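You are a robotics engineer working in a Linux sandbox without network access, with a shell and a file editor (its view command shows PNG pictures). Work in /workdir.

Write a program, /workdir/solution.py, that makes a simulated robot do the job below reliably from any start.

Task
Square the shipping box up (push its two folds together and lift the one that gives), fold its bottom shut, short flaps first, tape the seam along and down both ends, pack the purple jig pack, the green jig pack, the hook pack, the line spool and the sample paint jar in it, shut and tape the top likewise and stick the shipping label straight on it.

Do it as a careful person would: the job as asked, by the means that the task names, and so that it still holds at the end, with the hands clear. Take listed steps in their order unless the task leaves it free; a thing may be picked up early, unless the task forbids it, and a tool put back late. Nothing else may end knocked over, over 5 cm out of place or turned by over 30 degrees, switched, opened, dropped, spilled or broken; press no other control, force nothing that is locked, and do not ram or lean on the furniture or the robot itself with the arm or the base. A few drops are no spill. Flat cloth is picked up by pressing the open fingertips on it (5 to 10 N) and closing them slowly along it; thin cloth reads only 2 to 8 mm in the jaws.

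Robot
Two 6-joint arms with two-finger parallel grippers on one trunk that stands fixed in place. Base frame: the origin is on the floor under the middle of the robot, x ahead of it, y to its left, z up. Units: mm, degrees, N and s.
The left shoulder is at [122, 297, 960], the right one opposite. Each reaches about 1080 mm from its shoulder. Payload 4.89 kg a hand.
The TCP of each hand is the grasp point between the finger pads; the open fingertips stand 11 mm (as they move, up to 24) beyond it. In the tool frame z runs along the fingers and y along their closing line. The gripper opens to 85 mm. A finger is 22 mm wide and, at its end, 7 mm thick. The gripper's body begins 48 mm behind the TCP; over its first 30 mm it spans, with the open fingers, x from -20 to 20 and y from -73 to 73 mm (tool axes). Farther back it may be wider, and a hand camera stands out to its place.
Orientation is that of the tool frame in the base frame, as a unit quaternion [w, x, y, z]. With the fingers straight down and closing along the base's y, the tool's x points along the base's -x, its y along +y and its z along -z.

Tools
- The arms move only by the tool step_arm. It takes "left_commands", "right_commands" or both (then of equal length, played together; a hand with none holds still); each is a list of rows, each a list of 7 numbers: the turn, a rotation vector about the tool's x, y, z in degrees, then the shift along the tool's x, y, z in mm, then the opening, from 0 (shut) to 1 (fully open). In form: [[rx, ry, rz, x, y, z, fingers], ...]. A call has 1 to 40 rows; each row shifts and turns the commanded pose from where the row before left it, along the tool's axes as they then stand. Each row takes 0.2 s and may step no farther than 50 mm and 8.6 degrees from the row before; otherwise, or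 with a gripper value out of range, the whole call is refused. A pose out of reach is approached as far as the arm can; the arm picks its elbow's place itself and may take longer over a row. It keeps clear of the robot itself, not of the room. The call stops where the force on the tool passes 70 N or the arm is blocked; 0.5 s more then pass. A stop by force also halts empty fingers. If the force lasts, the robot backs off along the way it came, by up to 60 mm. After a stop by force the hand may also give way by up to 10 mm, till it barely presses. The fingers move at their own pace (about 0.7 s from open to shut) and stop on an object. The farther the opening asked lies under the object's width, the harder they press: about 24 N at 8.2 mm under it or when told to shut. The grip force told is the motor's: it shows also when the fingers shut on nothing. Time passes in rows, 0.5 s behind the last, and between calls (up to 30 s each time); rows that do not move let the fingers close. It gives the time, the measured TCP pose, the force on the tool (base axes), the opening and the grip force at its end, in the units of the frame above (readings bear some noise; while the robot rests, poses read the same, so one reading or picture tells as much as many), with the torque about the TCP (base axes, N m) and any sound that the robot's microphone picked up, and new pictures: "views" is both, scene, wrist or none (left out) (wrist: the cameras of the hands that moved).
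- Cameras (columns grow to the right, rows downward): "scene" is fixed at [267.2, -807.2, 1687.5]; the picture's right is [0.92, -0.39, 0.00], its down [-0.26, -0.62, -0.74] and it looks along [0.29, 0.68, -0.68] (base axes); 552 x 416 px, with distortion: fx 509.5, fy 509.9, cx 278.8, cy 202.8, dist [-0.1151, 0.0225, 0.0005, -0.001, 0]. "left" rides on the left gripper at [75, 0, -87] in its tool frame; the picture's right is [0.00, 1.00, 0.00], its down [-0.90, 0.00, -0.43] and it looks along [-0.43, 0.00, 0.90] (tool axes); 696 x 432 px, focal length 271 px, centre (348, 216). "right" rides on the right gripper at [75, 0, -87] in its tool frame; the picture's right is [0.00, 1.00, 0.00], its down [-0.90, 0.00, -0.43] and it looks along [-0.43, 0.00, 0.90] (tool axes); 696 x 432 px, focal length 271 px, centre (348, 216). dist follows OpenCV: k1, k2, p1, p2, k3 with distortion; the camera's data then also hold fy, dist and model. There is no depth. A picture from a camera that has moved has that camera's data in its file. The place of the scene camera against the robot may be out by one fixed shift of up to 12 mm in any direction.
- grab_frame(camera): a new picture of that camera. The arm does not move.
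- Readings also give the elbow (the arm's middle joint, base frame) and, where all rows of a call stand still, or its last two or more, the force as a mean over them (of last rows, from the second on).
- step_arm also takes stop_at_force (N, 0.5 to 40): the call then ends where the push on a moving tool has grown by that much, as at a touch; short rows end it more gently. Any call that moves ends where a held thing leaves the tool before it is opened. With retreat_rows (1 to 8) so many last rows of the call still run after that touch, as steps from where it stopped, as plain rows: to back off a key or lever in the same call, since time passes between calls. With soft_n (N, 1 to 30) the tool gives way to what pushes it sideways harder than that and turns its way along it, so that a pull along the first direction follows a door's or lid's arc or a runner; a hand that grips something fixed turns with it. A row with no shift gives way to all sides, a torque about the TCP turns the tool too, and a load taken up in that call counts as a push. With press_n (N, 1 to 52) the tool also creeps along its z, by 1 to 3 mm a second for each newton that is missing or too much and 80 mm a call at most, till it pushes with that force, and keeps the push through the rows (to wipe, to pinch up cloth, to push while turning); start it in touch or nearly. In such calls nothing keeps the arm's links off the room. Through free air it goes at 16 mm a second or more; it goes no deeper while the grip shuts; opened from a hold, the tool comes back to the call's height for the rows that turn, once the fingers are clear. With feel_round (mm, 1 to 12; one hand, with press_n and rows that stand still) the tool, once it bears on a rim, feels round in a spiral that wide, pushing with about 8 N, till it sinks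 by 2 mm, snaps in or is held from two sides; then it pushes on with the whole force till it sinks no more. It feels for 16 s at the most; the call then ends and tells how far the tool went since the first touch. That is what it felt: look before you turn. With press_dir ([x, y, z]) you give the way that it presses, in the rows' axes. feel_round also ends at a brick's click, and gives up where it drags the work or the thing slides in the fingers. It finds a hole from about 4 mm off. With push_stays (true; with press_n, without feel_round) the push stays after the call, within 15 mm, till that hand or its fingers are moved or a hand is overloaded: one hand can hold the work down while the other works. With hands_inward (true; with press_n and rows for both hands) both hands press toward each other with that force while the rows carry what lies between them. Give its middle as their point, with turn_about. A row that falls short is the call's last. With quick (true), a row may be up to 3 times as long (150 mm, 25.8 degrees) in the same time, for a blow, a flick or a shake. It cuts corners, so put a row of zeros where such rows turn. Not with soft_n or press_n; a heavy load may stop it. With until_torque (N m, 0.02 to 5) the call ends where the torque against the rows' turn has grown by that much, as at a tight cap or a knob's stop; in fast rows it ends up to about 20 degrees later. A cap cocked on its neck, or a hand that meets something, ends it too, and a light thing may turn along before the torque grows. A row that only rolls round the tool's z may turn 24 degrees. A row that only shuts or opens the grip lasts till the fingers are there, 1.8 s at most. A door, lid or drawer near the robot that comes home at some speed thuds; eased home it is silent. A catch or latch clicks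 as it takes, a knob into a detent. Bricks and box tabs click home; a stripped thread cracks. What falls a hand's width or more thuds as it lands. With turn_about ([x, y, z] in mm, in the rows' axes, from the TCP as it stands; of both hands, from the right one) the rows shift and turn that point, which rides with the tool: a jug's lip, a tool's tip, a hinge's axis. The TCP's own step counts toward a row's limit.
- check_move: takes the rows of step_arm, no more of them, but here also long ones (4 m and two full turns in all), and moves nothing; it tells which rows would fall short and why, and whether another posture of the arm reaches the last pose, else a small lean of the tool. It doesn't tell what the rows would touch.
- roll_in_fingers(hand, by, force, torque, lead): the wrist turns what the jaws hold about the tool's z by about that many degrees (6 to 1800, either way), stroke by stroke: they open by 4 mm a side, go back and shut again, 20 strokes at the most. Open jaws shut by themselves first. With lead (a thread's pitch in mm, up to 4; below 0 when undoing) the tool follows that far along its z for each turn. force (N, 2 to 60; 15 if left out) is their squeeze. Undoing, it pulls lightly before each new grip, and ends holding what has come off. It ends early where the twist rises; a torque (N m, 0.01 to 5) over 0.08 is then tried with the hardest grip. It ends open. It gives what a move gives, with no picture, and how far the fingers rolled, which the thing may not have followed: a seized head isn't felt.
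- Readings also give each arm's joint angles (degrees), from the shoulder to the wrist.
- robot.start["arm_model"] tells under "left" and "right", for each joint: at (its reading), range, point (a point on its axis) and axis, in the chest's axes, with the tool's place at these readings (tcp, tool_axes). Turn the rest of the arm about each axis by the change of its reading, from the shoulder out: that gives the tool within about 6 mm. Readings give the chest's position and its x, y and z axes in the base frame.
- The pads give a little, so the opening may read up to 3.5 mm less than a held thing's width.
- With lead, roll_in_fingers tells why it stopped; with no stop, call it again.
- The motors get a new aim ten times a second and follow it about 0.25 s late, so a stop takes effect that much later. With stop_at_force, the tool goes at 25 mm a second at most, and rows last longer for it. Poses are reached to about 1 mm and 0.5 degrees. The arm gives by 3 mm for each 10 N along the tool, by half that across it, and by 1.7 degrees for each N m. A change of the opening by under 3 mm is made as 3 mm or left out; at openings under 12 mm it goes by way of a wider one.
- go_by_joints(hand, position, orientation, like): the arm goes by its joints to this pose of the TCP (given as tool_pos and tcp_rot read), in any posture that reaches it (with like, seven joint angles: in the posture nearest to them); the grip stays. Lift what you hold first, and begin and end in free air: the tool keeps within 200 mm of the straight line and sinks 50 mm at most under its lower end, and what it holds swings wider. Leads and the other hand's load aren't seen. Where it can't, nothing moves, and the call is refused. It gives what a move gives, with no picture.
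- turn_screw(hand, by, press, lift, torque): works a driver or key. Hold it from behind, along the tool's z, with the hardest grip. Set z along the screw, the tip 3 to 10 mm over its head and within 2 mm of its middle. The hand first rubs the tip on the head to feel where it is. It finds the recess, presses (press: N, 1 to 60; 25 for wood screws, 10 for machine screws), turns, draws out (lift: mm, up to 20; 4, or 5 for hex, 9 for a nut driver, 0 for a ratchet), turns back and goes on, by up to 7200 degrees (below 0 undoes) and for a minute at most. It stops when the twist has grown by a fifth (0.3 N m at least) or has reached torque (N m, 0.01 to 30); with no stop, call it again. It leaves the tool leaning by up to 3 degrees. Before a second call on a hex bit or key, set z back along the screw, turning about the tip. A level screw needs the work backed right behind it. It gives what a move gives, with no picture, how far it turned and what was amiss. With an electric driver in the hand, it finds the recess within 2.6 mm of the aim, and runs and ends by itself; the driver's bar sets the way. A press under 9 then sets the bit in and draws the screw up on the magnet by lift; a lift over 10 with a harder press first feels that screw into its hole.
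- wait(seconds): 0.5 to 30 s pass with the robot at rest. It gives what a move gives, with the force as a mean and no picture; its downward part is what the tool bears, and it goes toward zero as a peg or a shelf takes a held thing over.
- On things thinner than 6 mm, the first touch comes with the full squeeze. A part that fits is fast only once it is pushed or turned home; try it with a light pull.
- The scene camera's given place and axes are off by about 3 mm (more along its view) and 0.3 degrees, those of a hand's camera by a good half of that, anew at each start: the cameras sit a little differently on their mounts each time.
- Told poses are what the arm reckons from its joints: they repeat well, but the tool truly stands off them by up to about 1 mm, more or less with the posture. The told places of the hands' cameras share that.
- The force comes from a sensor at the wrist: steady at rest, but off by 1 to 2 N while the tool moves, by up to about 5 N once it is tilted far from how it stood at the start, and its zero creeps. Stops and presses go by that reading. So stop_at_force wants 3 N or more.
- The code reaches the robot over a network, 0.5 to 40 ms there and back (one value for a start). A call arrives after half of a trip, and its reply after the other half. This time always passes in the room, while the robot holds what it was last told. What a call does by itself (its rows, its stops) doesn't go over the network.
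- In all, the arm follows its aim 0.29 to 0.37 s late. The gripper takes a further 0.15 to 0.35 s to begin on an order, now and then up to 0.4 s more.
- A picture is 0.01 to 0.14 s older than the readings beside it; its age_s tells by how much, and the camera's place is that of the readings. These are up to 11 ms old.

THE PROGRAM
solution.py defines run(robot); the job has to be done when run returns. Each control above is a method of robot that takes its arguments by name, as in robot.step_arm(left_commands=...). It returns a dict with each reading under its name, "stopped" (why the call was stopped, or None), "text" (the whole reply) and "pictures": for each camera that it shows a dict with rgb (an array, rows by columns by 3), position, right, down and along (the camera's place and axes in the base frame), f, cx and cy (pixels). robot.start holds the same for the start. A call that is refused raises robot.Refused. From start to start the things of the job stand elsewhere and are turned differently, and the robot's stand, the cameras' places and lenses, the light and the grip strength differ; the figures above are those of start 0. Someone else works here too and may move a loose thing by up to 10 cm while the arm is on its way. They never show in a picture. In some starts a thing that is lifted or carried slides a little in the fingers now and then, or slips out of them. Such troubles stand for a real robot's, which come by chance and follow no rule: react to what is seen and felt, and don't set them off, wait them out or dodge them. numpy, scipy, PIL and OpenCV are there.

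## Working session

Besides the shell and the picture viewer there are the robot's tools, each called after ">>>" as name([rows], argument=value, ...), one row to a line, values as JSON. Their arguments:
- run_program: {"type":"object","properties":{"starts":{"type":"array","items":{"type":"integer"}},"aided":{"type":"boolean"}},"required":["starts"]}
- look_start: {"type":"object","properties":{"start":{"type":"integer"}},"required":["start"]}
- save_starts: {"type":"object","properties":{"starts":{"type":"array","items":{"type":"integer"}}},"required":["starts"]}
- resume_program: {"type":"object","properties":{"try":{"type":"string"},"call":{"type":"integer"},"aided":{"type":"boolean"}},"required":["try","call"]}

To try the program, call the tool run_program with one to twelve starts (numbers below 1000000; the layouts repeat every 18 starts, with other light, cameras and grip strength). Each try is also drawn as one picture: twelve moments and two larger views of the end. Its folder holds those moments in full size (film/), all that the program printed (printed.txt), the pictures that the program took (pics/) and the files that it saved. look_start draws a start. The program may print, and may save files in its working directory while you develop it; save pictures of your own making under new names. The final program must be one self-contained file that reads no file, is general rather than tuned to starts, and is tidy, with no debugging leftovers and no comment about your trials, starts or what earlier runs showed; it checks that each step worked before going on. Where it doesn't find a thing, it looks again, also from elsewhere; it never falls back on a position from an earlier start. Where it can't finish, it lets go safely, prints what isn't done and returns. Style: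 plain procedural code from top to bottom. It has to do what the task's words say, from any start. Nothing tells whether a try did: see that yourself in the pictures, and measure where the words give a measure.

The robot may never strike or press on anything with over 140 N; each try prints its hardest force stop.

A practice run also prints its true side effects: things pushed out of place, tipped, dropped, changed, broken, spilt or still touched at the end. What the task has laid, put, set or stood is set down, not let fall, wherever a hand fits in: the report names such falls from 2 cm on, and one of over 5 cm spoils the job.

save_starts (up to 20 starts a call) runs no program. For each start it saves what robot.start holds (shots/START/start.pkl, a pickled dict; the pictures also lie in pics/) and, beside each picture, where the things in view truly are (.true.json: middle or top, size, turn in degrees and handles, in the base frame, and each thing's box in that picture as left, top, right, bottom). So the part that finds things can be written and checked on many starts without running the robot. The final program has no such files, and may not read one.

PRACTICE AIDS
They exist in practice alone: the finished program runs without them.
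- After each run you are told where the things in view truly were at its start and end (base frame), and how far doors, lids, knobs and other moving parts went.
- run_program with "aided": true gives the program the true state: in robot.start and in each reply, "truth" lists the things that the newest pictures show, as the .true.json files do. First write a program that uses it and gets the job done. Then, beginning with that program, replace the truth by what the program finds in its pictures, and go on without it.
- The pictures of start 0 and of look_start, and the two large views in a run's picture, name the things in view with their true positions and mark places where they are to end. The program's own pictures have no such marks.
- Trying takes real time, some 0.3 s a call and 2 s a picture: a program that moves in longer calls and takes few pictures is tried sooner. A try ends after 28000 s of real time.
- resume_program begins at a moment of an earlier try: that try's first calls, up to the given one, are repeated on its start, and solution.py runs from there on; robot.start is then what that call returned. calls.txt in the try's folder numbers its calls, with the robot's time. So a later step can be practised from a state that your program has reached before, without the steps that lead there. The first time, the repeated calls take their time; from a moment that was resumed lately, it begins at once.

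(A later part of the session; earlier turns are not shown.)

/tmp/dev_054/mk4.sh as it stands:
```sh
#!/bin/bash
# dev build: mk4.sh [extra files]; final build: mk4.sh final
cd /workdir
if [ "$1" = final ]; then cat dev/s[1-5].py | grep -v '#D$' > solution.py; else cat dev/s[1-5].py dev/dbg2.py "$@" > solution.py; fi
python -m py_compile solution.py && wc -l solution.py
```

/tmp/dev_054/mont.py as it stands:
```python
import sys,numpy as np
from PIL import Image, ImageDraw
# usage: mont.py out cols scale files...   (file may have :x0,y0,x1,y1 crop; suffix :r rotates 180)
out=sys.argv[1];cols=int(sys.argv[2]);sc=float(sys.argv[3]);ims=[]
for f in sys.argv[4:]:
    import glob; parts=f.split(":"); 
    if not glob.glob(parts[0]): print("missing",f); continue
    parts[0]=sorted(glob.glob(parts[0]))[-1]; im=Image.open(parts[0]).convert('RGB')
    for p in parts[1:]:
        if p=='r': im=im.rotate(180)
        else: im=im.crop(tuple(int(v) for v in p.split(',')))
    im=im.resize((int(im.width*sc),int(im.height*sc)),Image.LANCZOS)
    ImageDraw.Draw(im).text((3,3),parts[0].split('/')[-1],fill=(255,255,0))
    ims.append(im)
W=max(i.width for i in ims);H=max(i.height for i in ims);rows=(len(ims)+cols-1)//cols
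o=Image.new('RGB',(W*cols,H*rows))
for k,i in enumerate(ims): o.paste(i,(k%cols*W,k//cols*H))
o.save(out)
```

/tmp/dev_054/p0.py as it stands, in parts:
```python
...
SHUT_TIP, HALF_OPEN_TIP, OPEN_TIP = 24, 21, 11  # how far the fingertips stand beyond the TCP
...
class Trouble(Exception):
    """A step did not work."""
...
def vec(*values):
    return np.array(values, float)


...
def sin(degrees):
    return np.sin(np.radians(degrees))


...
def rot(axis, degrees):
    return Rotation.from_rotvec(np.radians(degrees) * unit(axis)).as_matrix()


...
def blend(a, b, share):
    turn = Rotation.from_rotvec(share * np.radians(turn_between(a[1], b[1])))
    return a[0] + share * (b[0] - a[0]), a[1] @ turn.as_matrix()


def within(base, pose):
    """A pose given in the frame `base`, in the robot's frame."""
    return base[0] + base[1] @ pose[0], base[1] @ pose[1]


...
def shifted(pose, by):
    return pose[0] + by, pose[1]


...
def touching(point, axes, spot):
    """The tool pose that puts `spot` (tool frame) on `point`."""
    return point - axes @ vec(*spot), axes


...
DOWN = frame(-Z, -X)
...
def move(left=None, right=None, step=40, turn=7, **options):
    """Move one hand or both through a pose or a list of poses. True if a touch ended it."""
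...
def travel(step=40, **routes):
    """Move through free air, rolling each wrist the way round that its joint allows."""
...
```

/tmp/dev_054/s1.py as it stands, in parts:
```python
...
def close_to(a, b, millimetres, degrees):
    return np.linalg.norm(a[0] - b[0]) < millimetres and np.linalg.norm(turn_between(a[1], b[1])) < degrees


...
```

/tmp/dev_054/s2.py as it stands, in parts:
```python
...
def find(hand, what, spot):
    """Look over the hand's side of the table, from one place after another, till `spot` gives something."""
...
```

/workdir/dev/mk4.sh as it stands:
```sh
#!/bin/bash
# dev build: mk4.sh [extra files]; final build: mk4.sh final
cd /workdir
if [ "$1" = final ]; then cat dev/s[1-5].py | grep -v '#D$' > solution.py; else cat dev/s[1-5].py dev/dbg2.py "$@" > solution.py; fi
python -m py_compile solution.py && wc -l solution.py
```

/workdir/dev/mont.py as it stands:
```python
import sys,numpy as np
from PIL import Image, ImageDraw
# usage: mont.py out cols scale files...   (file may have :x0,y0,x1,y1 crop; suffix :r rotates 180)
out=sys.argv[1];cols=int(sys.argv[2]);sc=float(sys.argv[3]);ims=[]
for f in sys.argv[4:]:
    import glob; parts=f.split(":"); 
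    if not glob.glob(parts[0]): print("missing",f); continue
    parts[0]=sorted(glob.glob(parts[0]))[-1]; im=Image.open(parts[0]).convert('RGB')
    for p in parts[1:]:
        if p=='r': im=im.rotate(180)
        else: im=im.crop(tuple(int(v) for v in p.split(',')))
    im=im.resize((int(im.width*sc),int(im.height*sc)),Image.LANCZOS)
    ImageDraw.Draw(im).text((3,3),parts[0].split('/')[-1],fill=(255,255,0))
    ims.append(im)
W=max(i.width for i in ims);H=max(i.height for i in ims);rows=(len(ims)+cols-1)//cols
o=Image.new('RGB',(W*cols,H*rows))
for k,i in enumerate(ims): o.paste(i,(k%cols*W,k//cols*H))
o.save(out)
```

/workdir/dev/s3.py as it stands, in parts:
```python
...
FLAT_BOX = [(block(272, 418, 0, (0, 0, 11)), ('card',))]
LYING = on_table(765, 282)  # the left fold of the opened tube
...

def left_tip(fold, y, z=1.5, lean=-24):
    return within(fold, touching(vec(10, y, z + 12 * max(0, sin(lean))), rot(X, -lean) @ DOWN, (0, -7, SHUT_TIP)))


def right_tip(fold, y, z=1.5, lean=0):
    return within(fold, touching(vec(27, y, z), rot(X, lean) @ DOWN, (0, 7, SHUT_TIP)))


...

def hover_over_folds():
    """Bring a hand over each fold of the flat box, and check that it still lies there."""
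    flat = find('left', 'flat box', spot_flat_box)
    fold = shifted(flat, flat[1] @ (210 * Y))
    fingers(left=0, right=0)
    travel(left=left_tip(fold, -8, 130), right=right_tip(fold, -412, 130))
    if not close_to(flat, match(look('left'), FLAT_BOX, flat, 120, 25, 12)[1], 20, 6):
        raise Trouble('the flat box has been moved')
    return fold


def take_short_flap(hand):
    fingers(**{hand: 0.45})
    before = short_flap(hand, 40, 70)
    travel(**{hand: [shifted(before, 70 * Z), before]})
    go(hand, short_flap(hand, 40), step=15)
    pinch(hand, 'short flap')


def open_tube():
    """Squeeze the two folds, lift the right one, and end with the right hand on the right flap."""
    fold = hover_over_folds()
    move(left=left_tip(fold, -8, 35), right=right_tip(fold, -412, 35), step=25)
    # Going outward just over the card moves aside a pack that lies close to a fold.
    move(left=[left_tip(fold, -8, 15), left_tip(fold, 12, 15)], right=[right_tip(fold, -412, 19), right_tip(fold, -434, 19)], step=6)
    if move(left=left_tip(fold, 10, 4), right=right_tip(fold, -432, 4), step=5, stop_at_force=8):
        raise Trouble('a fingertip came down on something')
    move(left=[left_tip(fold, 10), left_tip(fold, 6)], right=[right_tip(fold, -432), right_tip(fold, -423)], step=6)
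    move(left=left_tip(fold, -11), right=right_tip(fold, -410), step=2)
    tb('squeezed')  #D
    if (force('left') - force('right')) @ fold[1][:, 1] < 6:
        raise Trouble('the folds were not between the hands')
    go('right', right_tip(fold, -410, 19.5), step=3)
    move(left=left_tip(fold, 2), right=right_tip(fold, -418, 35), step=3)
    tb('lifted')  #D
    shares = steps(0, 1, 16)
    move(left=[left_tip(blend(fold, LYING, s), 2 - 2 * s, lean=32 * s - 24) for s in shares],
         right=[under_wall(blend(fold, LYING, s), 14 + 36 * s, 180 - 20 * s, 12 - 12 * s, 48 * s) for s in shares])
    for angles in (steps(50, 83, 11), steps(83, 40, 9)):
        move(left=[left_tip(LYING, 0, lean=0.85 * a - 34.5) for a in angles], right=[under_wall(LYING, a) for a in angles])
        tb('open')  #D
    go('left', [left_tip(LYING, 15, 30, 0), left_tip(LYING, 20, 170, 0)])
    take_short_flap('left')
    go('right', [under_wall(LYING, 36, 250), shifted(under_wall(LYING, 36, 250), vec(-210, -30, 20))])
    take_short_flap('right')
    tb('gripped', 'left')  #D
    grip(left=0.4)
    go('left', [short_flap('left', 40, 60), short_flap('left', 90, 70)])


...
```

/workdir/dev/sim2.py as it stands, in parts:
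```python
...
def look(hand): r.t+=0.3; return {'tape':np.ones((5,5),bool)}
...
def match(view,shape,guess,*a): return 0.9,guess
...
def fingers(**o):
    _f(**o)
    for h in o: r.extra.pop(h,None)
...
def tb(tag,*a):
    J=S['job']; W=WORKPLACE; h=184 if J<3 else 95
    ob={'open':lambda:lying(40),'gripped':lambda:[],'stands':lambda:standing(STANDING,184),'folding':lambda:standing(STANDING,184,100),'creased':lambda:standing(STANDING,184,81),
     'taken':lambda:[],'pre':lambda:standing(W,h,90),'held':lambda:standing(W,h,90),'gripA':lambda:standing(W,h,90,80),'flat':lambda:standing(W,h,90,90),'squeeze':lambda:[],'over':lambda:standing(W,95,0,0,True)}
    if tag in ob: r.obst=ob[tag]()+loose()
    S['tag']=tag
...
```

```bash
cd /workdir; python - <<'E'
s=open('dev/s3.py').read()
a=s.index('def left_tip'); b=s.index('def right_tip')
s=s[:a]+'''def left_tip(fold, y, z=0.5, lean=0):
    return within(fold, touching(vec(10, y, z + 12 * max(0, sin(lean))), rot(X, -lean) @ DOWN, (0, -7, SHUT_TIP)))


'''+s[b:]
a=s.index('def hover_over_folds'); b=s.index('def take_short_flap')
s=s[:a]+'''def fingertips_at_folds():
    """Set a fingertip on the table at each fold of the flat box. Gives the frame of the left fold."""
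    def both(out, z, **options):  # the left hand leans inward, to keep off what stands beside the box
        return move(left=left_tip(fold, out, z, -24), right=right_tip(fold, -422 - out, 1.2 * z), **options)

    flat = find('left', 'flat box', spot_flat_box)
    fold = shifted(flat, flat[1] @ (210 * Y))
    fingers(left=0, right=0)
    travel(left=left_tip(fold, -8, 130, -24), right=right_tip(fold, -414, 130))
    if not close_to(flat, match(look('left'), FLAT_BOX, flat, 120, 25, 12)[1], 20, 6):
        raise Trouble('the flat box has been moved')
    both(-8, 16, step=15)
    both(12, 16, step=6)  # going outward just over the card moves aside a pack that lies close to a fold
    if both(10, 3, step=5, stop_at_force=8):
        raise Trouble('a fingertip came down on something')
    both(10, 1)
    fold = shifted(fold, fold[1] @ (-18 * Y))
    move(left=left_tip(fold, 2), right=right_tip(fold, -422), step=4, turn=4)
    return fold


'''+s[b:]
a=s.index("    fold = hover_over_folds()"); b=s.index("    tb('squeezed')")
s=s[:a]+"    fold = fingertips_at_folds()\n    move(left=left_tip(fold, -13), right=right_tip(fold, -410), step=2)\n"+s[b:]
s=s.replace("move(left=left_tip(fold, 2), right=right_tip(fold, -418, 35)","move(left=left_tip(fold, 0), right=right_tip(fold, -418, 35)")
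s=s.replace("left_tip(blend(fold, LYING, s), 2 - 2 * s, lean=32 * s - 24)","left_tip(blend(fold, LYING, s), 0, lean=8 * s)")
s=s.replace("left_tip(LYING, 15, 30, 0), left_tip(LYING, 20, 170, 0)","left_tip(LYING, 15, 30), left_tip(LYING, 20, 170)")
open('dev/s3.py','w').write(s)
E
python dev/sim2.py 3 4 | grep -A2 "^0:"; dev/mk4.sh
```

```text
0:fingertips_at_folds:move(left=left_tip(fold, 2), right=right_tip(fold,
      obl {3: -4}
0:open_tube:move(left=left_tip(fold, -13), right=right_tip(fol
      obl {3: -4}
0:open_tube:go('right', right_tip(fold, -410, 19.5), step=3)
      obl {3: 7}
0:open_tube:move(left=left_tip(fold, 0), right=right_tip(fold,
      obl {3: -4}
0:open_tube:move(left=[left_tip(blend(fold, LYING, s), 0, lean
      obl {3: 2}
0:open_tube:go('right', [under_wall(LYING, 36, 250), shifted(u
      obr {3: 6, 4: 6}
0:stand_tube_up:move(**{hand: shifted(aim(hand), 75 * Z) for hand 
      DL {3: 1, 4: 1}
2:roll_tape:go('right', roller(-end - 45, 4 - tail, 55), step=
1184 solution.py
```

>>> run_program(starts=[4,14], aided=true)

```text
start 4: the program ran to its end; ended at 545 s after 259 calls; force stops 0; side effects: wo carton left top is still touched; wo carton right top is still touched; picture: runs/058_start4/film.png
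truly, at the start (base frame, mm): shipping box middle [824.0, 240.0, 742.0], turned -90.0 degrees; jig pack middle [725.0, 532.0, 754.0], turned 137.0 degrees; shipping box inside top [784.0, 240.0, 833.0], turned -90.0 degrees; jig pack middle [724.0, 402.0, 754.0], turned 179.0 degrees; hook pack middle [753.0, -90.0, 752.0], turned -1.0 degrees; line spool middle [705.0, -285.0, 752.0], turned -70.0 degrees; sample paint jar middle [864.0, 625.0, 767.0], turned 83.0 degrees; shipping label middle [840.0, 456.0, 815.0], turned -86.0 degrees; shipping box back bottom flap middle [733.0, 60.0, 752.0], turned to 0.0 degrees (shut 90.0, open 0.0); shipping box right bottom flap middle [737.0, 30.0, 745.0], turned to -0.0 degrees (shut 90.0, open 0.0); shipping box left bottom flap middle [737.0, 270.0, 749.0], turned to 0.0 degrees (shut 90.0, open 0.0)
truly, at the end (base frame, mm): shipping box middle [730.0, 37.0, 787.0], turned 169.0 degrees; jig pack middle [769.0, 94.0, 761.0], turned 78.0 degrees; shipping box inside top [748.0, 127.0, 748.0], turned 169.0 degrees; jig pack middle [704.0, 107.0, 761.0], turned 78.0 degrees; hook pack middle [763.0, 103.0, 786.0], turned -101.0 degrees; line spool middle [705.0, 113.0, 787.0], turned -166.0 degrees; sample paint jar middle [785.0, 172.0, 775.0], turned 139.0 degrees; shipping label middle [840.0, 456.0, 815.0], turned -86.0 degrees; shipping box back top flap middle [760.0, 219.0, 879.0], turned to 0.2 degrees (shut 90.0, open 0.0); shipping box left top flap middle [820.0, 111.0, 840.0], turned to 76.5 degrees (shut 90.0, open 0.0); shipping box right top flap middle [669.0, 145.0, 840.0], turned to 76.9 degrees (shut 90.0, open 0.0); shipping box back wall middle [760.0, 219.0, 787.0], turned to 92.1 degrees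 (shut 90.0, open 0.0); shipping box back bottom flap middle [751.0, 174.0, 742.0], turned to 90.1 degrees (shut 90.0, open 0.0); shipping box front top flap middle [730.0, 38.0, 879.0], turned to 0.6 degrees (shut 90.0, open 0.0); shipping box front bottom flap middle [739.0, 82.0, 742.0], turned to 90.1 degrees (shut 90.0, open 0.0); shipping box left bottom flap middle [819.0, 112.0, 746.0], turned to 89.8 degrees (shut 90.0, open 0.0)
truly, parts that move: shipping box back bottom flap turns from 90 (shut) to 0 (open) degrees: 0 at the start, -0.2 to 90.3 on the way, 90.1 at the end; shipping box right bottom flap turns from 90 (shut) to 0 (open) degrees: -0 at the start, -0.2 to 134.1 on the way, 89.9 at the end; shipping box left bottom flap turns from 90 (shut) to 0 (open) degrees: 0 at the start, -0.3 to 134 on the way, 89.8 at the end; shipping box left wall turns from 90 (shut) to 0 (open) degrees: 2 at the start, 2 to 133.4 on the way, 87.9 at the end; shipping box front bottom flap turns from 90 (shut) to 0 (open) degrees: 0 at the start, -1.4 to 90.3 on the way, 90.1 at the end; shipping box left top flap turns from 90 (shut) to 0 (open) degrees: 0 at the start, 0 to 89.8 on the way, 76.5 at the end; shipping box front top flap turns from 90 (shut) to 0 (open) degrees: 0 at the start, 0 to 1.6 on the way, 0.6 at the end; shipping box back wall turns from 90 (shut) to 0 (open) degrees: 178 at the start, 46.6 to 178 on the way, 92.1 at the end
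38s Trying again, as the left hand missed the short flap.
543s Stopped, as stopped in row 11 (right hand): the arm was blocked (arm near the robot's body); the commanded pose is now the measured one. Not done: shutting the top, taping the top, labelling.
545s The hands could not be drawn back, as the left hand fell short by 54 mm.

start 14: the program ran to its end; ended at 518 s after 244 calls; force stops 0; side effects: wo carton left top is still touched; wo carton right top is still touched; picture: runs/058_start14/film.png
truly, at the start (base frame, mm): shipping box middle [834.0, 238.0, 742.0], turned -94.0 degrees; jig pack middle [835.0, 537.0, 754.0], turned 85.0 degrees; shipping box inside top [794.0, 241.0, 833.0], turned -94.0 degrees; jig pack middle [800.0, 428.0, 754.0], turned 18.0 degrees; hook pack middle [734.0, -152.0, 752.0], turned -145.0 degrees; line spool middle [686.0, -281.0, 752.0], turned -53.0 degrees; sample paint jar middle [698.0, 687.0, 767.0], turned 52.0 degrees; shipping label middle [954.0, 488.0, 815.0], turned -79.0 degrees; shipping box back bottom flap middle [731.0, 64.0, 752.0], turned to 0.0 degrees (shut 90.0, open 0.0); shipping box right bottom flap middle [733.0, 34.0, 745.0], turned to -0.0 degrees (shut 90.0, open 0.0); shipping box back wall middle [822.0, 58.0, 752.0], turned to 178.0 degrees (shut 90.0, open 0.0); shipping box left bottom flap middle [749.0, 274.0, 749.0], turned to 0.0 degrees (shut 90.0, open 0.0); shipping box front bottom flap middle [743.0, 244.0, 742.0], turned to 0.0 degrees (shut 90.0, open 0.0)
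truly, at the end (base frame, mm): shipping box middle [731.0, 38.0, 787.0], turned 169.0 degrees; jig pack middle [774.0, 96.0, 761.0], turned 78.0 degrees; shipping box inside top [749.0, 128.0, 748.0], turned 169.0 degrees; jig pack middle [707.0, 110.0, 761.0], turned -101.0 degrees; hook pack middle [706.0, 117.0, 787.0], turned 79.0 degrees; line spool middle [770.0, 102.0, 787.0], turned -153.0 degrees; sample paint jar middle [786.0, 173.0, 775.0], turned 106.0 degrees; shipping label middle [954.0, 488.0, 815.0], turned -79.0 degrees; shipping box back top flap middle [760.0, 219.0, 879.0], turned to 0.7 degrees (shut 90.0, open 0.0); shipping box left top flap middle [821.0, 113.0, 840.0], turned to 76.2 degrees (shut 90.0, open 0.0); shipping box right top flap middle [670.0, 145.0, 839.0], turned to 77.0 degrees (shut 90.0, open 0.0); shipping box back wall middle [760.0, 220.0, 787.0], turned to 92.1 degrees (shut 90.0, open 0.0); shipping box back bottom flap middle [751.0, 175.0, 742.0], turned to 90.1 degrees (shut 90.0, open 0.0); shipping box front top flap middle [731.0, 39.0, 879.0], turned to 0.7 degrees (shut 90.0, open 0.0); shipping box front bottom flap middle [740.0, 83.0, 742.0], turned to 90.1 degrees (shut 90.0, open 0.0); shipping box left bottom flap middle [820.0, 113.0, 746.0], turned to 89.9 degrees (shut 90.0, open 0.0)
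truly, parts that move: shipping box back bottom flap turns from 90 (shut) to 0 (open) degrees: 0 at the start, -0.2 to 90.3 on the way, 90.1 at the end; shipping box right bottom flap turns from 90 (shut) to 0 (open) degrees: -0 at the start, -0.5 to 135.7 on the way, 89.9 at the end; shipping box back wall turns from 90 (shut) to 0 (open) degrees: 178 at the start, 46.4 to 178 on the way, 92.1 at the end; shipping box left bottom flap turns from 90 (shut) to 0 (open) degrees: 0 at the start, -0.8 to 135.9 on the way, 89.9 at the end; shipping box front bottom flap turns from 90 (shut) to 0 (open) degrees: 0 at the start, -1.5 to 90.3 on the way, 90.1 at the end; shipping box left wall turns from 90 (shut) to 0 (open) degrees: 2 at the start, 2 to 133.6 on the way, 87.9 at the end; shipping box left top flap turns from 90 (shut) to 0 (open) degrees: 0 at the start, 0 to 90.2 on the way, 76.2 at the end; shipping box back top flap turns from 90 (shut) to 0 (open) degrees: 0 at the start, -0.5 to 0.9 on the way, 0.7 at the end
516s Stopped, as stopped in row 12 (right hand): the arm was blocked (arm near the robot's body); the commanded pose is now the measured one. Not done: shutting the top, taping the top, labelling.
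518s The hands could not be drawn back, as the left hand fell short by 53 mm.
```

```bash
cd /workdir; cut -c1-150 runs/058_start4/log.txt; echo; grep "^\[\|rips\|shares\|level\|!\|^open\|^sq\|hub" runs/058_start14/log.txt | cut -c1-130; python dev/mont.py /tmp/m.png 3 0.9 runs/058_start4/film/11* runs/058_start4/seen_*tape.jpg runs/058_start14/film/11* runs/058_start14/seen_*tape.jpg
```

```text
== 0 t=0.0 
[ipping box 0.48 [821. 241.] -0 err [-3.  1.] -0.1]
squeezed t=17 l[-1,8,10]o0 r[1,-12,1]o0 
lifted t=21 l[0,-5,11]o0 r[1,0,-1]o0 
open t=28 l[-1,1,12]o0 r[0,-4,1]o0 
open t=30 l[0,2,11]o0 r[0,-3,1]o0 
Trying again, as the left hand missed the short flap.
[ipping box 0.45 [771. 189.] 4 err [-3.  3.] 1.3]
squeezed t=58 l[-5,33,4]o0 r[4,-32,2]o0 
lifted t=62 l[0,7,3]o0 r[1,-7,-1]o0 
open t=68 l[0,1,2]o0 r[0,-6,0]o0 
open t=71 l[-1,2,3]o0 r[0,-4,0]o0 
gripped t=90 l[0,1,1]o4 r[-6,-8,-2]o4 fw[769, 164, 742] th:40 in[730, 164, 834]y-90
both t=119 l[0,2,2]o4 r[-7,-7,-2]o4 
down t=124 l[-1,2,5]o4 r[1,0,9]o4 
stands t=128 l[0,1,-1]o34 r[0,-1,-1]o34 fw[668, 173, 876] th:90 in[760, 173, 916]y-90
== 1 t=127.8 
folding t=131 l[0,0,1]o0 r[0,-1,0]o0 
creased t=148 l[0,1,1]o0 r[1,0,0]o0 fw[667, 172, 876] th:90 in[759, 172, 916]y-90 lB:81 rB:81
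[box inside 0.62 [759. 172.] -91 err [-0. -0.] -0.8]
taken t=158 l[0,0,0]o4 r[1,0,0]o0 
[box inside 0.49 [739. 128.] -10 err [-0. -1.] -0.1]
held t=170 l[0,1,2]o85 r[0,-1,0]o0 fw[723, 38, 876] th:88 in[739, 129, 916]y-10 lB:91 rB:91
gripA t=178 l[-1,1,1]o85 r[-7,-6,-3]o4 
A t=182 l[0,0,2]o85 r[-7,-6,0]o4 fw[723, 38, 876] th:88 fB:74 in[739, 128, 916]y-10 lB:92 rB:92
B t=190 l[-3,4,5]o46 r[-5,-9,-2]o4 fw[722, 33, 876] bB:69 th:88 fB:74 in[740, 123, 916]y-12 lB:89 rB:89
8.7@0.0 13.8@4.2 17.7@6.5 flat t=198 l[-2,3,18]o48 r[-6,-7,-3]o8 fw[722, 29, 876] bB:90 th:88 fB:90 in[740, 119, 916]y-12 lB:90 rB:90
== 2 t=201.0 
[d tape gun 0.63 [ 963. -178.] 3]
[d tape gun 0.48 [ 966. -180.] 4 err [-1. -3.] 0.9]
hub taken 287,131 n17689 gap 22.8
[box inside 0.52 [741. 118.] -12 err [ 1. -1.] 0.2]
hub far 288,130 n17258 gap 22.8
4.4@0.0 8.1@5.1 rips 1 [ 5. -0. -2.]
8.6@0.0 rips 2 [ 5. -1. -2.]
3.8@0.0 8.1@2.1 rips 2 [ 1. -0.  8.]
  !248.1 stopped in row 2 (left hand): the held thing left the tool
14.8@0.0 18.9@2.2 brace t=255 l[-3,0,20]o46 r[0,-4,5]o23 
7.8@0.0 rips 7 [-1. -2.  7.]
4.6@0.0 7.6@3.4 rips 2 [-8. -3. -0.]
cut heard: snap
taped t=284 l[-3,1,21]o47 r[-4,-5,-4]o22 fw[722, 32, 876] bB:90 th:88 fB:90 in[741, 122, 916]y-12 lB:90 rB:90
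  !285.4 stopped in row 2 (left hand): the held thing left the tool
hub back 290,127 n18949 gap 22.4
[d tape gun 0.51 [ 969. -190.] -4 err [-1. -2.] 1.6]
[box inside 0.68 [742. 121.] -12 err [ 1. -1.] 0.4]
tape shares [0.55, 1.0, 0.8]
== 3 t=319.9 
squeeze t=329 l[2,11,4]o60 r[-8,-19,-1]o60 
turned t=334 l[1,11,1]o60 r[-2,-13,0]o60 
squeeze t=345 l[2,13,4]o59 r[-7,-19,2]o61 
turned t=349 l[-1,13,2]o60 r[2,-15,-1]o61 
over t=354 l[-1,0,2]o58 r[0,-2,0]o59 fw[729, 37, 787] bB:90 th:88 fB:90 in[749, 126, 748]y168 lB:90
== 4 t=358.9 
[box inside 0.67 [743. 127.] -13 err [-6.  1.] -0.5]
[ping label 0.74 [840. 455.] 4 err [ 0. -1.] -0.2]
0.75 0.51 0.44 [e jig pack 0.75 [725. 533.] -43 err [-0.  1.] -0.4]
0.71 0.31 0.71 0.40 [e jig pack 0.71 [725. 531.] -43 err [-0. -1.] -0.4]
purple jig pack (33, -18) level 36 [-0.  1.  1.] gap 48.8
0.81 0.47 0.37 [n jig pack 0.81 [722. 402.] 179 err [-2. -0.] -0.4]
0.61 0.33 [n jig pack 0.61 [724. 403.] 179 err [-0.  1.] 0.3]
green jig pack (-33, -18) level 36 [1. 1. 0.] gap 49.2
0.79 0.52 0.56 [hook pack 0.79 [ 744. -148.] -1 err [-2.  0.] 0.1]
0.75 0.40 0.36 [hook pack 0.75 [ 744. -148.] 179 err [-2. -0.] -0.3]
hook pack (33, -18) level 59 [1. 0. 1.] gap 41.2
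0.79 0.46 [line spool 0.79 [ 702. -285.] 45 err [-3. -0.] -64.7]
0.84 0.34 [line spool 0.84 [ 702. -285.] -85 err [-3.  0.] -14.9]
line spool (-33, -18) level 70 [-1. -0.  1.] gap 54.0
0.65 0.46 [ paint jar 0.65 [867. 626.] -76 err [3. 1.] 20.6]
0.61 [ paint jar 0.61 [865. 625.] 142 err [1. 0.] 58.6]
sample paint jar (33, 52) level 63 [ 1.  1. -0.] gap 47.6
packed t=522 l[0,1,0]o85 r[0,0,0]o85 fw[729, 37, 787] th:88 fB:90 in[749, 126, 748]y168
== 5 t=522.4 
[box inside 0.65 [743. 127.] -13 err [-6.  1.] -0.5]
pre t=533 l[-1,0,0]o85 r[-4,-3,-1]o0 
mid t=537 l[0,-1,3]o85 r[-4,-1,4]o0 fw[730, 37, 787] bB:90 th:88 in[748, 127, 748]y169 lT:69 rB:90 rT:84
short t=539 l[0,-1,5]o86 r[-4,-3,0]o0 fw[730, 37, 787] bB:90 th:88 in[748, 127, 748]y169 lT:90 rB:90 rT:89
  !543.1 stopped in row 11 (right hand): the arm was blocked (arm near the robot's body)
Stopped, as stopped in row 11 (right hand): the arm was blocked (arm near the robot's body); the commanded pose is now the measured one. Not done: shu
stopped t=543 l[0,0,4]o86 r[-6,-6,-2]o43 fw[730, 37, 787] bB:90 th:88 fB:90 in[748, 127, 748]y169 lB:90 lT:88 rT:88
  !545.2 right hand out of reach, approached as far as the arm can: row 1 (row 1: the arm would meet the robot's body; short by 16.0 mm and 0.0 degree
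The hands could not be drawn back, as the left hand fell short by 54 mm.

[ipping box 0.63 [832. 238.] -4 err [-2.  0.] 0.3]
squeezed t=17 l[-1,37,0]o0 r[-1,-35,1]o0 
open t=27 l[-1,0,-1]o0 r[0,1,0]o0 
open t=29 l[-2,2,5]o0 r[0,0,0]o0 
[box inside 0.58 [759. 169.] -92 err [ 2. -2.] -1.6]
[box inside 0.52 [736. 129.] -10 err [ 1. -1.] -0.3]
[d tape gun 0.64 [1030. -186.] 17]
[d tape gun 0.44 [1027. -184.] 18 err [-2.  0.] 1.7]
hub taken 284,124 n17953 gap 24.8
[box inside 0.50 [740. 118.] -12 err [ 3. -2.] -0.5]
hub far 285,122 n17474 gap 24.8
4.5@0.0 6.8@5.0 6.4@6.8 7.2@9.1 rips 1 [ 6. -0. -0.]
7.0@0.0 9.8@4.3 rips 2 [ 7. -0. -2.]
10.8@0.0 8.9@-1.4 rips 2 [ 2. -0.  9.]
  !212.5 stopped in row 2 (left hand): the held thing left the tool
10.9@0.0 9.7@-1.4 rips 7 [0. 1. 9.]
5.6@0.0 6.6@2.4 8.2@3.8 rips 3 [-8.  2.  1.]
  !251.1 stopped in row 2 (left hand): the held thing left the tool
hub back 286,122 n17899 gap 24.8
[d tape gun 0.47 [1029. -183.] 18 err [-2.  0.] 1.7]
[box inside 0.60 [742. 123.] -11 err [ 2. -1.] -0.5]
tape shares [0.45, 1.0, 0.95]
squeeze t=298 l[0,9,-2]o60 r[-2,-8,2]o60 
squeeze t=314 l[1,11,-1]o60 r[-1,-8,5]o60 
[box inside 0.55 [744. 127.] -12 err [-5. -1.] -0.4]
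[ping label 0.86 [956. 486.] 11 err [ 2. -2.] -0.1]
purple jig pack (33, -18) level 36 [-0. -0.  1.] gap 48.5
green jig pack (-33, -18) level 35 [-0.  0.  1.] gap 47.3
hook pack (-33, -18) level 60 [0. 1. 1.] gap 40.0
line spool (33, -18) level 59 [-1.  0.  0.] gap 53.6
sample paint jar (33, 52) level 63 [ 0.  0. -0.] gap 47.6
[box inside 0.52 [744. 127.] -12 err [-5. -1.] -0.4]
  !515.8 stopped in row 12 (right hand): the arm was blocked (arm near the robot's body)
  !517.8 right hand out of reach, approached as far as the arm can: row 1 (row 1: the arm would meet the robot's body; short by 15
```

View /tmp/m.png

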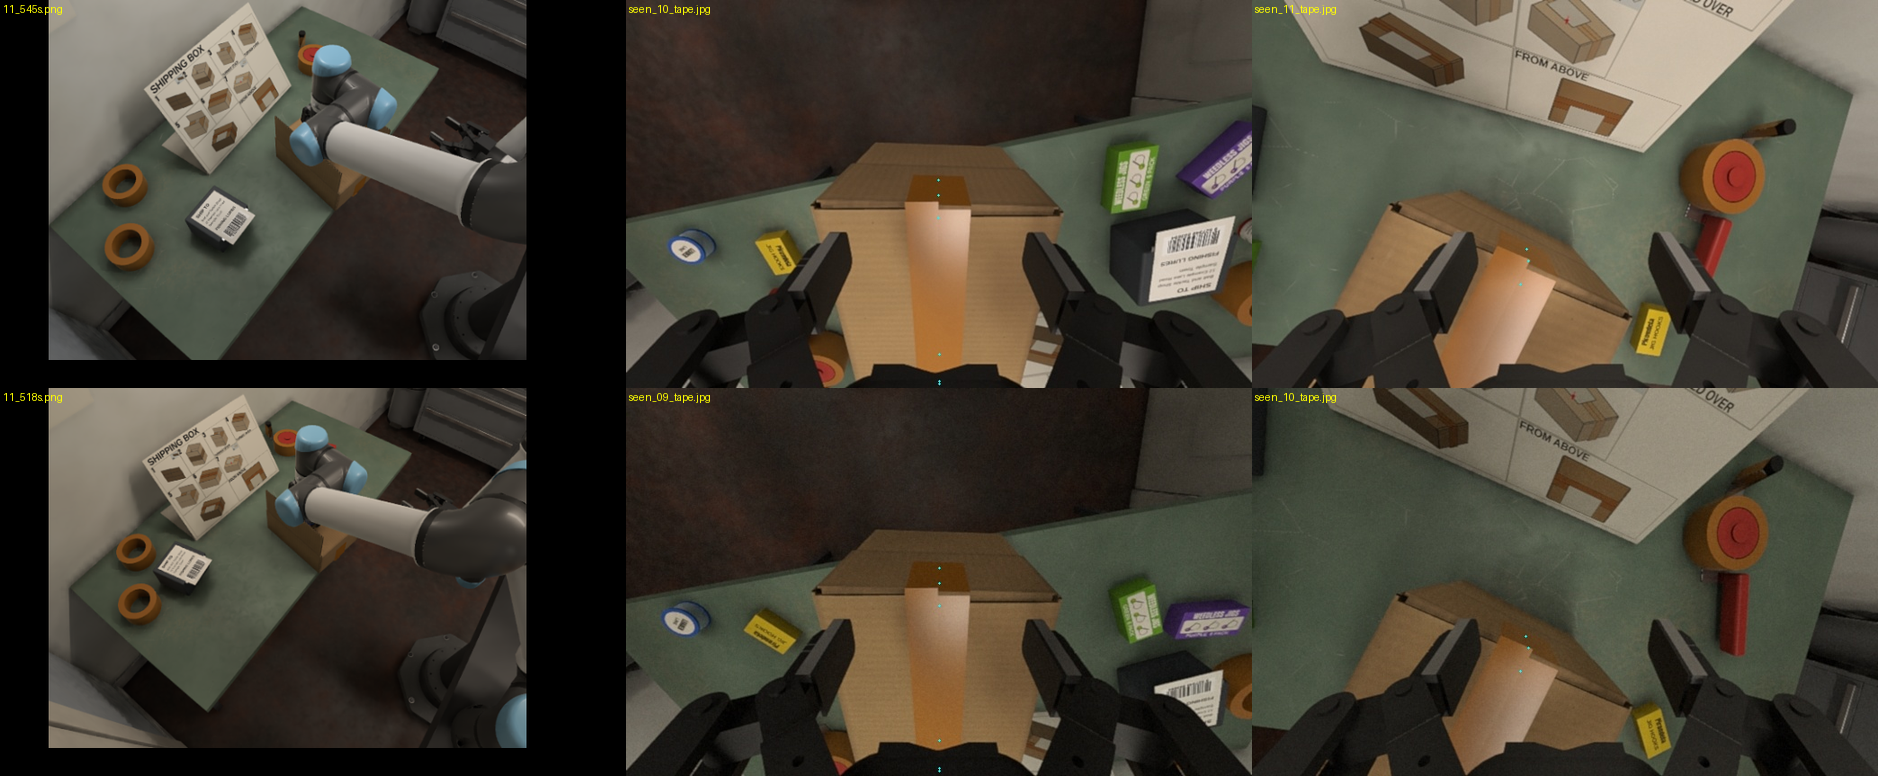

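```bash
cd /workdir; ls; ls dev; wc -l dev/s*.py; cat dev/mk4.sh; cat dev/r4.py; cat dev/s1.py
```

```text
__pycache__
dev
pics
runs
shots
solution.py
start0
summ.py
aik.py
dbg.py
dbg2.py
e1.py
e10.py
e11.py
e12.py
e13.py
e14.py
e15.py
e16.py
e17.py
e18.py
e19.py
e2.py
e20.py
e21.py
e22.py
e23.py
e24.py
e25.py
e26.py
e27.py
e28.py
e29.py
e3.py
e30.py
e31.py
e32.py
e33.py
e35.py
e36.py
e4.py
e5.py
e6.py
e7.py
e8.py
e9.py
fake.py
gun.py
kin.py
layouts.pkl
lib0.py
lib1.py
main0.py
mk.sh
mk2.sh
mk3.sh
mk4.sh
mont.py
off.py
p0.py
p_close.py
p_flip.py
p_label.py
p_pack.py
p_see.py
p_square.py
p_tape.py
pre.py
pre.sh
r4.py
s1.py
s2.py
s3.py
s4.py
s5.py
sim.py
sim2.py
sq.py
tp.py
truths.py
vt.py
vz.py
x1.py
  301 dev/s1.py
  127 dev/s2.py
  241 dev/s3.py
  194 dev/s4.py
  265 dev/s5.py
   35 dev/sim.py
   88 dev/sim2.py
   19 dev/sq.py
 1270 total
#!/bin/bash
# dev build: mk4.sh [extra files]; final build: mk4.sh final
cd /workdir
if [ "$1" = final ]; then cat dev/s[1-5].py | grep -v '#D$' > solution.py; else cat dev/s[1-5].py dev/dbg2.py "$@" > solution.py; fi
python -m py_compile solution.py && wc -l solution.py
FIRST=4
def SETUP(): known['box']=WORKPLACE
"""Square up a flat shipping box, tape its bottom, pack it, tape its top and label it."""
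import cv2
import numpy as np
from scipy.spatial.transform import Rotation

X, Y, Z = np.eye(3)
HANDS = ('left', 'right')
TABLE = 740
HALF_LENGTH, HALF_WIDTH = 122, 92  # from the box's middle to the middle of its walls
SHUT_HEIGHT, HALF_SHUT_HEIGHT, TUBE_HEIGHT = 95, 184, 272  # with no, one and both sets of flaps standing
SHUT_TIP, HALF_OPEN_TIP, OPEN_TIP = 24, 21, 11  # how far the fingertips stand beyond the TCP

bot = {}  # the robot, its last reply, and what each hand was told and holds
known = {}  # where things were last seen


class Trouble(Exception):
    """A step did not work."""


# ---------------------------------------------------------------- geometry
# A pose is a pair: position, and a matrix whose columns are the frame's axes.

def vec(*values):
    return np.array(values, float)


def unit(v):
    return v / np.linalg.norm(v)


def sin(degrees):
    return np.sin(np.radians(degrees))


def cos(degrees):
    return np.cos(np.radians(degrees))


def rot(axis, degrees):
    return Rotation.from_rotvec(np.radians(degrees) * unit(axis)).as_matrix()


def frame(z, x):
    z = unit(z)
    x = unit(x - z * (x @ z))
    return np.column_stack([x, np.cross(z, x), z])


def turn_between(a, b):
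    return np.degrees(Rotation.from_matrix(a.T @ b).as_rotvec())


def close_to(a, b, millimetres, degrees):
    return np.linalg.norm(a[0] - b[0]) < millimetres and np.linalg.norm(turn_between(a[1], b[1])) < degrees


def blend(a, b, share):
    turn = Rotation.from_rotvec(share * np.radians(turn_between(a[1], b[1])))
    return a[0] + share * (b[0] - a[0]), a[1] @ turn.as_matrix()


def within(base, pose):
    """A pose given in the frame `base`, in the robot's frame."""
    return base[0] + base[1] @ pose[0], base[1] @ pose[1]


def relative(base, pose):
    """A pose given in the robot's frame, in the frame `base`."""
    return base[1].T @ (pose[0] - base[0]), base[1].T @ pose[1]


def shifted(pose, by):
    return pose[0] + by, pose[1]


def turned(pose, degrees):
    return pose[0], rot(Z, degrees) @ pose[1]


def at_height(pose, z):
    return vec(*pose[0][:2], z), pose[1]


def on_table(x, y, yaw=0):
    return vec(x, y, TABLE), rot(Z, yaw)


def touching(point, axes, spot):
    """The tool pose that puts `spot` (tool frame) on `point`."""
    return point - axes @ vec(*spot), axes


def steps(first, last, count):
    return np.linspace(first, last, count + 1)[1:]


DOWN = frame(-Z, -X)
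PARK = {'left': (vec(600, 500, 1080), DOWN), 'right': (vec(600, -220, 1080), DOWN)}
WORKPLACE = on_table(747, 127, -10)  # both arms reach all of the box here


# ---------------------------------------------------------------- moving the arms

def tool(hand):
    w, x, y, z = bot['reply'][hand + '_tcp_rot']
    return vec(*bot['reply'][hand + '_tool_pos']), Rotation.from_quat([x, y, z, w]).as_matrix()


def force(hand):
    return vec(*bot['reply'][hand + '_contact_force'])


def gap(hand):
    return bot['reply'][hand + '_opening']


def aim(hand):
    return bot['aim'][hand]


def connect(robot):
    bot.update(robot=robot, reply=robot.start, heard='', holding={})
    bot['aim'] = {hand: tool(hand) for hand in HANDS}
    bot['opening'] = {hand: min(1.0, gap(hand) / 85) for hand in HANDS}


def heard(sound):
    """How often a sound was heard since the last such question."""
    count, bot['heard'] = bot['heard'].count(sound), ''
    return count


def rows_along(start, poses, opening):
    rows = []
    for pose in poses:
        rows.append([*turn_between(start[1], pose[1]).tolist(),
                     *(start[1].T @ (pose[0] - start[0])).tolist(), float(opening)])
        start = pose
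    return rows


def subdivide(routes, step, turn):
    """Cut the hands' routes into rows, so that they reach their waypoints together."""
    legs = max(len(route) for route in routes.values())
    paths = {hand: [aim(hand)] for hand in routes}
    for leg in range(legs):
        ends = {hand: (paths[hand][-1], route[min(leg, len(route) - 1)]) for hand, route in routes.items()}
        count = max(max(np.linalg.norm(b[0] - a[0]) / step, np.linalg.norm(turn_between(a[1], b[1])) / turn)
                    for a, b in ends.values())
        for hand, (a, b) in ends.items():
            paths[hand] += [blend(a, b, share) for share in steps(0, 1, max(1, int(np.ceil(count))))]
    return {hand: path[1:] for hand, path in paths.items()}


def check_loads(why):
    for hand, (what, width) in list(bot['holding'].items()):
        if gap(hand) < width - 6 or ('left the tool' in why and f'({hand} hand)' in why):
            del bot['holding'][hand]
            raise Trouble(f'the {what} slipped out of the {hand} hand')


def move(left=None, right=None, step=40, turn=7, **options):
    """Move one hand or both through a pose or a list of poses. True if a touch ended it."""
    routes = {hand: route if isinstance(route, list) else [route]
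              for hand, route in zip(HANDS, (left, right)) if route is not None}
    paths = subdivide(routes, step, turn)
    while paths:
        wanted = dict(bot['aim'])
        commands = {hand + '_commands': rows_along(aim(hand), path[:40], bot['opening'][hand])
                    for hand, path in paths.items()}
        reply = bot['reply'] = bot['robot'].step_arm(**commands, **options)
        bot['heard'] += ''.join(line for line in reply['text'].split('\n') if line.startswith('heard'))
        DEBUG(reply)  #D
        why = reply['stopped'] or ''
        for hand, path in paths.items():
            bot['aim'][hand] = path[:40][-1]
            miss = np.linalg.norm(tool(hand)[0] - aim(hand)[0])
            if miss > 6 + 0.7 * np.linalg.norm(force(hand)):
                why = why or f'the {hand} hand fell short by {miss:.0f} mm'
        if why:
            bot['aim'] = {hand: tool(hand) for hand in HANDS}
        check_loads(why)
        if not why:
            paths = {hand: path[40:] for hand, path in paths.items() if path[40:]}
        elif 'as much as was asked' in why:
            return True
        elif 'left the tool' in why:  # fingers that only leaned on something have come off it
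            row = int(why.split('row ')[1].split()[0])
            rest = {hand: paths[hand][row - 1:] if hand in paths else [wanted[hand]] for hand in HANDS}
            paths = subdivide(rest, step, turn)
        else:
            raise Trouble(why)
    return False


def go(hand, route, **options):
    return move(**{hand: route}, **options)


def nudge(hand, by, **options):
    return go(hand, shifted(aim(hand), by), **options)


def wrist(hand, point, z):
    """For a tool at `point` along `z`: the axis of the last joint but one, and the arm's reserve of reach."""
    side = 1 if hand == 'right' else -1
    middle = point - 242 * z - vec(60, -420 * side, 960)
    heading = np.degrees(np.arctan2(middle[1], middle[0]) - np.arcsin(side * 134 / np.hypot(*middle[:2])))
    axis = unit(np.cross(z, vec(-sin(heading), cos(heading), 0)))
    return axis, 828 - np.linalg.norm(middle - 100 * axis)


def wrist_roll(hand, pose):
    """The angle of the arm's last joint at a pose; the joint ends at 175 degrees either way."""
    x, y, z = pose[1].T
    axis, _ = wrist(hand, pose[0], z)
    return np.degrees(np.arctan2(y @ axis, -x @ axis))


def travel(step=40, **routes):
    """Move through free air, rolling each wrist the way round that its joint allows."""
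    dense = {}
    for hand, route in routes.items():
        route = [aim(hand)] + (route if isinstance(route, list) else [route])
        dense[hand] = []
        for a, b in zip(route, route[1:]):
            rolls = wrist_roll(hand, a), wrist_roll(hand, b)
            count = max(np.linalg.norm(b[0] - a[0]) / step, abs(rolls[1] - rolls[0]) / 6,
                        np.linalg.norm(turn_between(a[1], b[1])) / 6)
            for share in steps(0, 1, max(1, int(np.ceil(count)))):
                point, z = a[0] + share * (b[0] - a[0]), unit((1 - share) * a[1][:, 2] + share * b[1][:, 2])
                axis, roll = wrist(hand, point, z)[0], rolls[0] + share * (rolls[1] - rolls[0])
                dense[hand].append((point, frame(z, -cos(roll) * axis - sin(roll) * np.cross(z, axis))))
    move(**dense, step=45, turn=8.5)


def raised(hand, z):
    """The hand's pose, straight up at the height `z` if it is lower."""
    return at_height(aim(hand), max(z, aim(hand)[0][2]))


def park(*hands):
    travel(**{hand: [raised(hand, 980), PARK[hand]] for hand in hands})


def press(hand, way, newtons, free, stiffness):
    """Push along `way` till the force has grown from `free` by `newtons`. Gives how far the hand was moved."""
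    total, shift = 0, 0
    for _ in range(8):
        missing = newtons + (force(hand) - free) @ way
        LOG(f'{newtons - missing:.1f}@{total:.1f}')  #D
        if -0.3 * newtons < missing < 0.15 * newtons:
            return total
        if missing * shift < 0:
            stiffness *= 1.7
        shift = np.clip(missing / stiffness, -6, 6)
        nudge(hand, shift * way, step=4)
        total += shift
    if newtons + (force(hand) - free) @ way > 0.4 * newtons:
        raise Trouble(f'the {hand} hand found nothing to press on')
    return total


def fingers(**openings):
    """Set the openings that the next move takes along."""
    for hand, opening in openings.items():
        bot['opening'][hand] = min(1, opening)
        bot['holding'].pop(hand, None)


def grip(**openings):
    """Open or shut the fingers where the hands stand."""
    fingers(**openings)
    move(**{hand: aim(hand) for hand in openings})


def pinch(hand, what, least=2, most=8):
    """Shut the fingers, and check by their gap that they hold the thing."""
    grip(**{hand: 0})
    if not least <= gap(hand) <= most:
        raise Trouble(f'the {hand} hand missed the {what}')
    bot['holding'][hand] = what, gap(hand)


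def back_off(*hands):
    """Let go, and draw the hands back along their fingers."""
    grip(**{hand: (gap(hand) + 15) / 85 for hand in hands})
    move(**{hand: shifted(aim(hand), -70 * aim(hand)[1][:, 2]) for hand in hands if aim(hand)[0][2] < 1050}
         or {hands[0]: aim(hands[0])}, step=20)


def persist(step, hands, tries=3):
    """Do a step; where it fails, draw these hands back and do it again."""
    for _ in range(tries - 1):
        try:
            return step()
        except Trouble as trouble:
            print(f'Trying again, as {trouble}.')
            back_off(*hands)
    return step()
```

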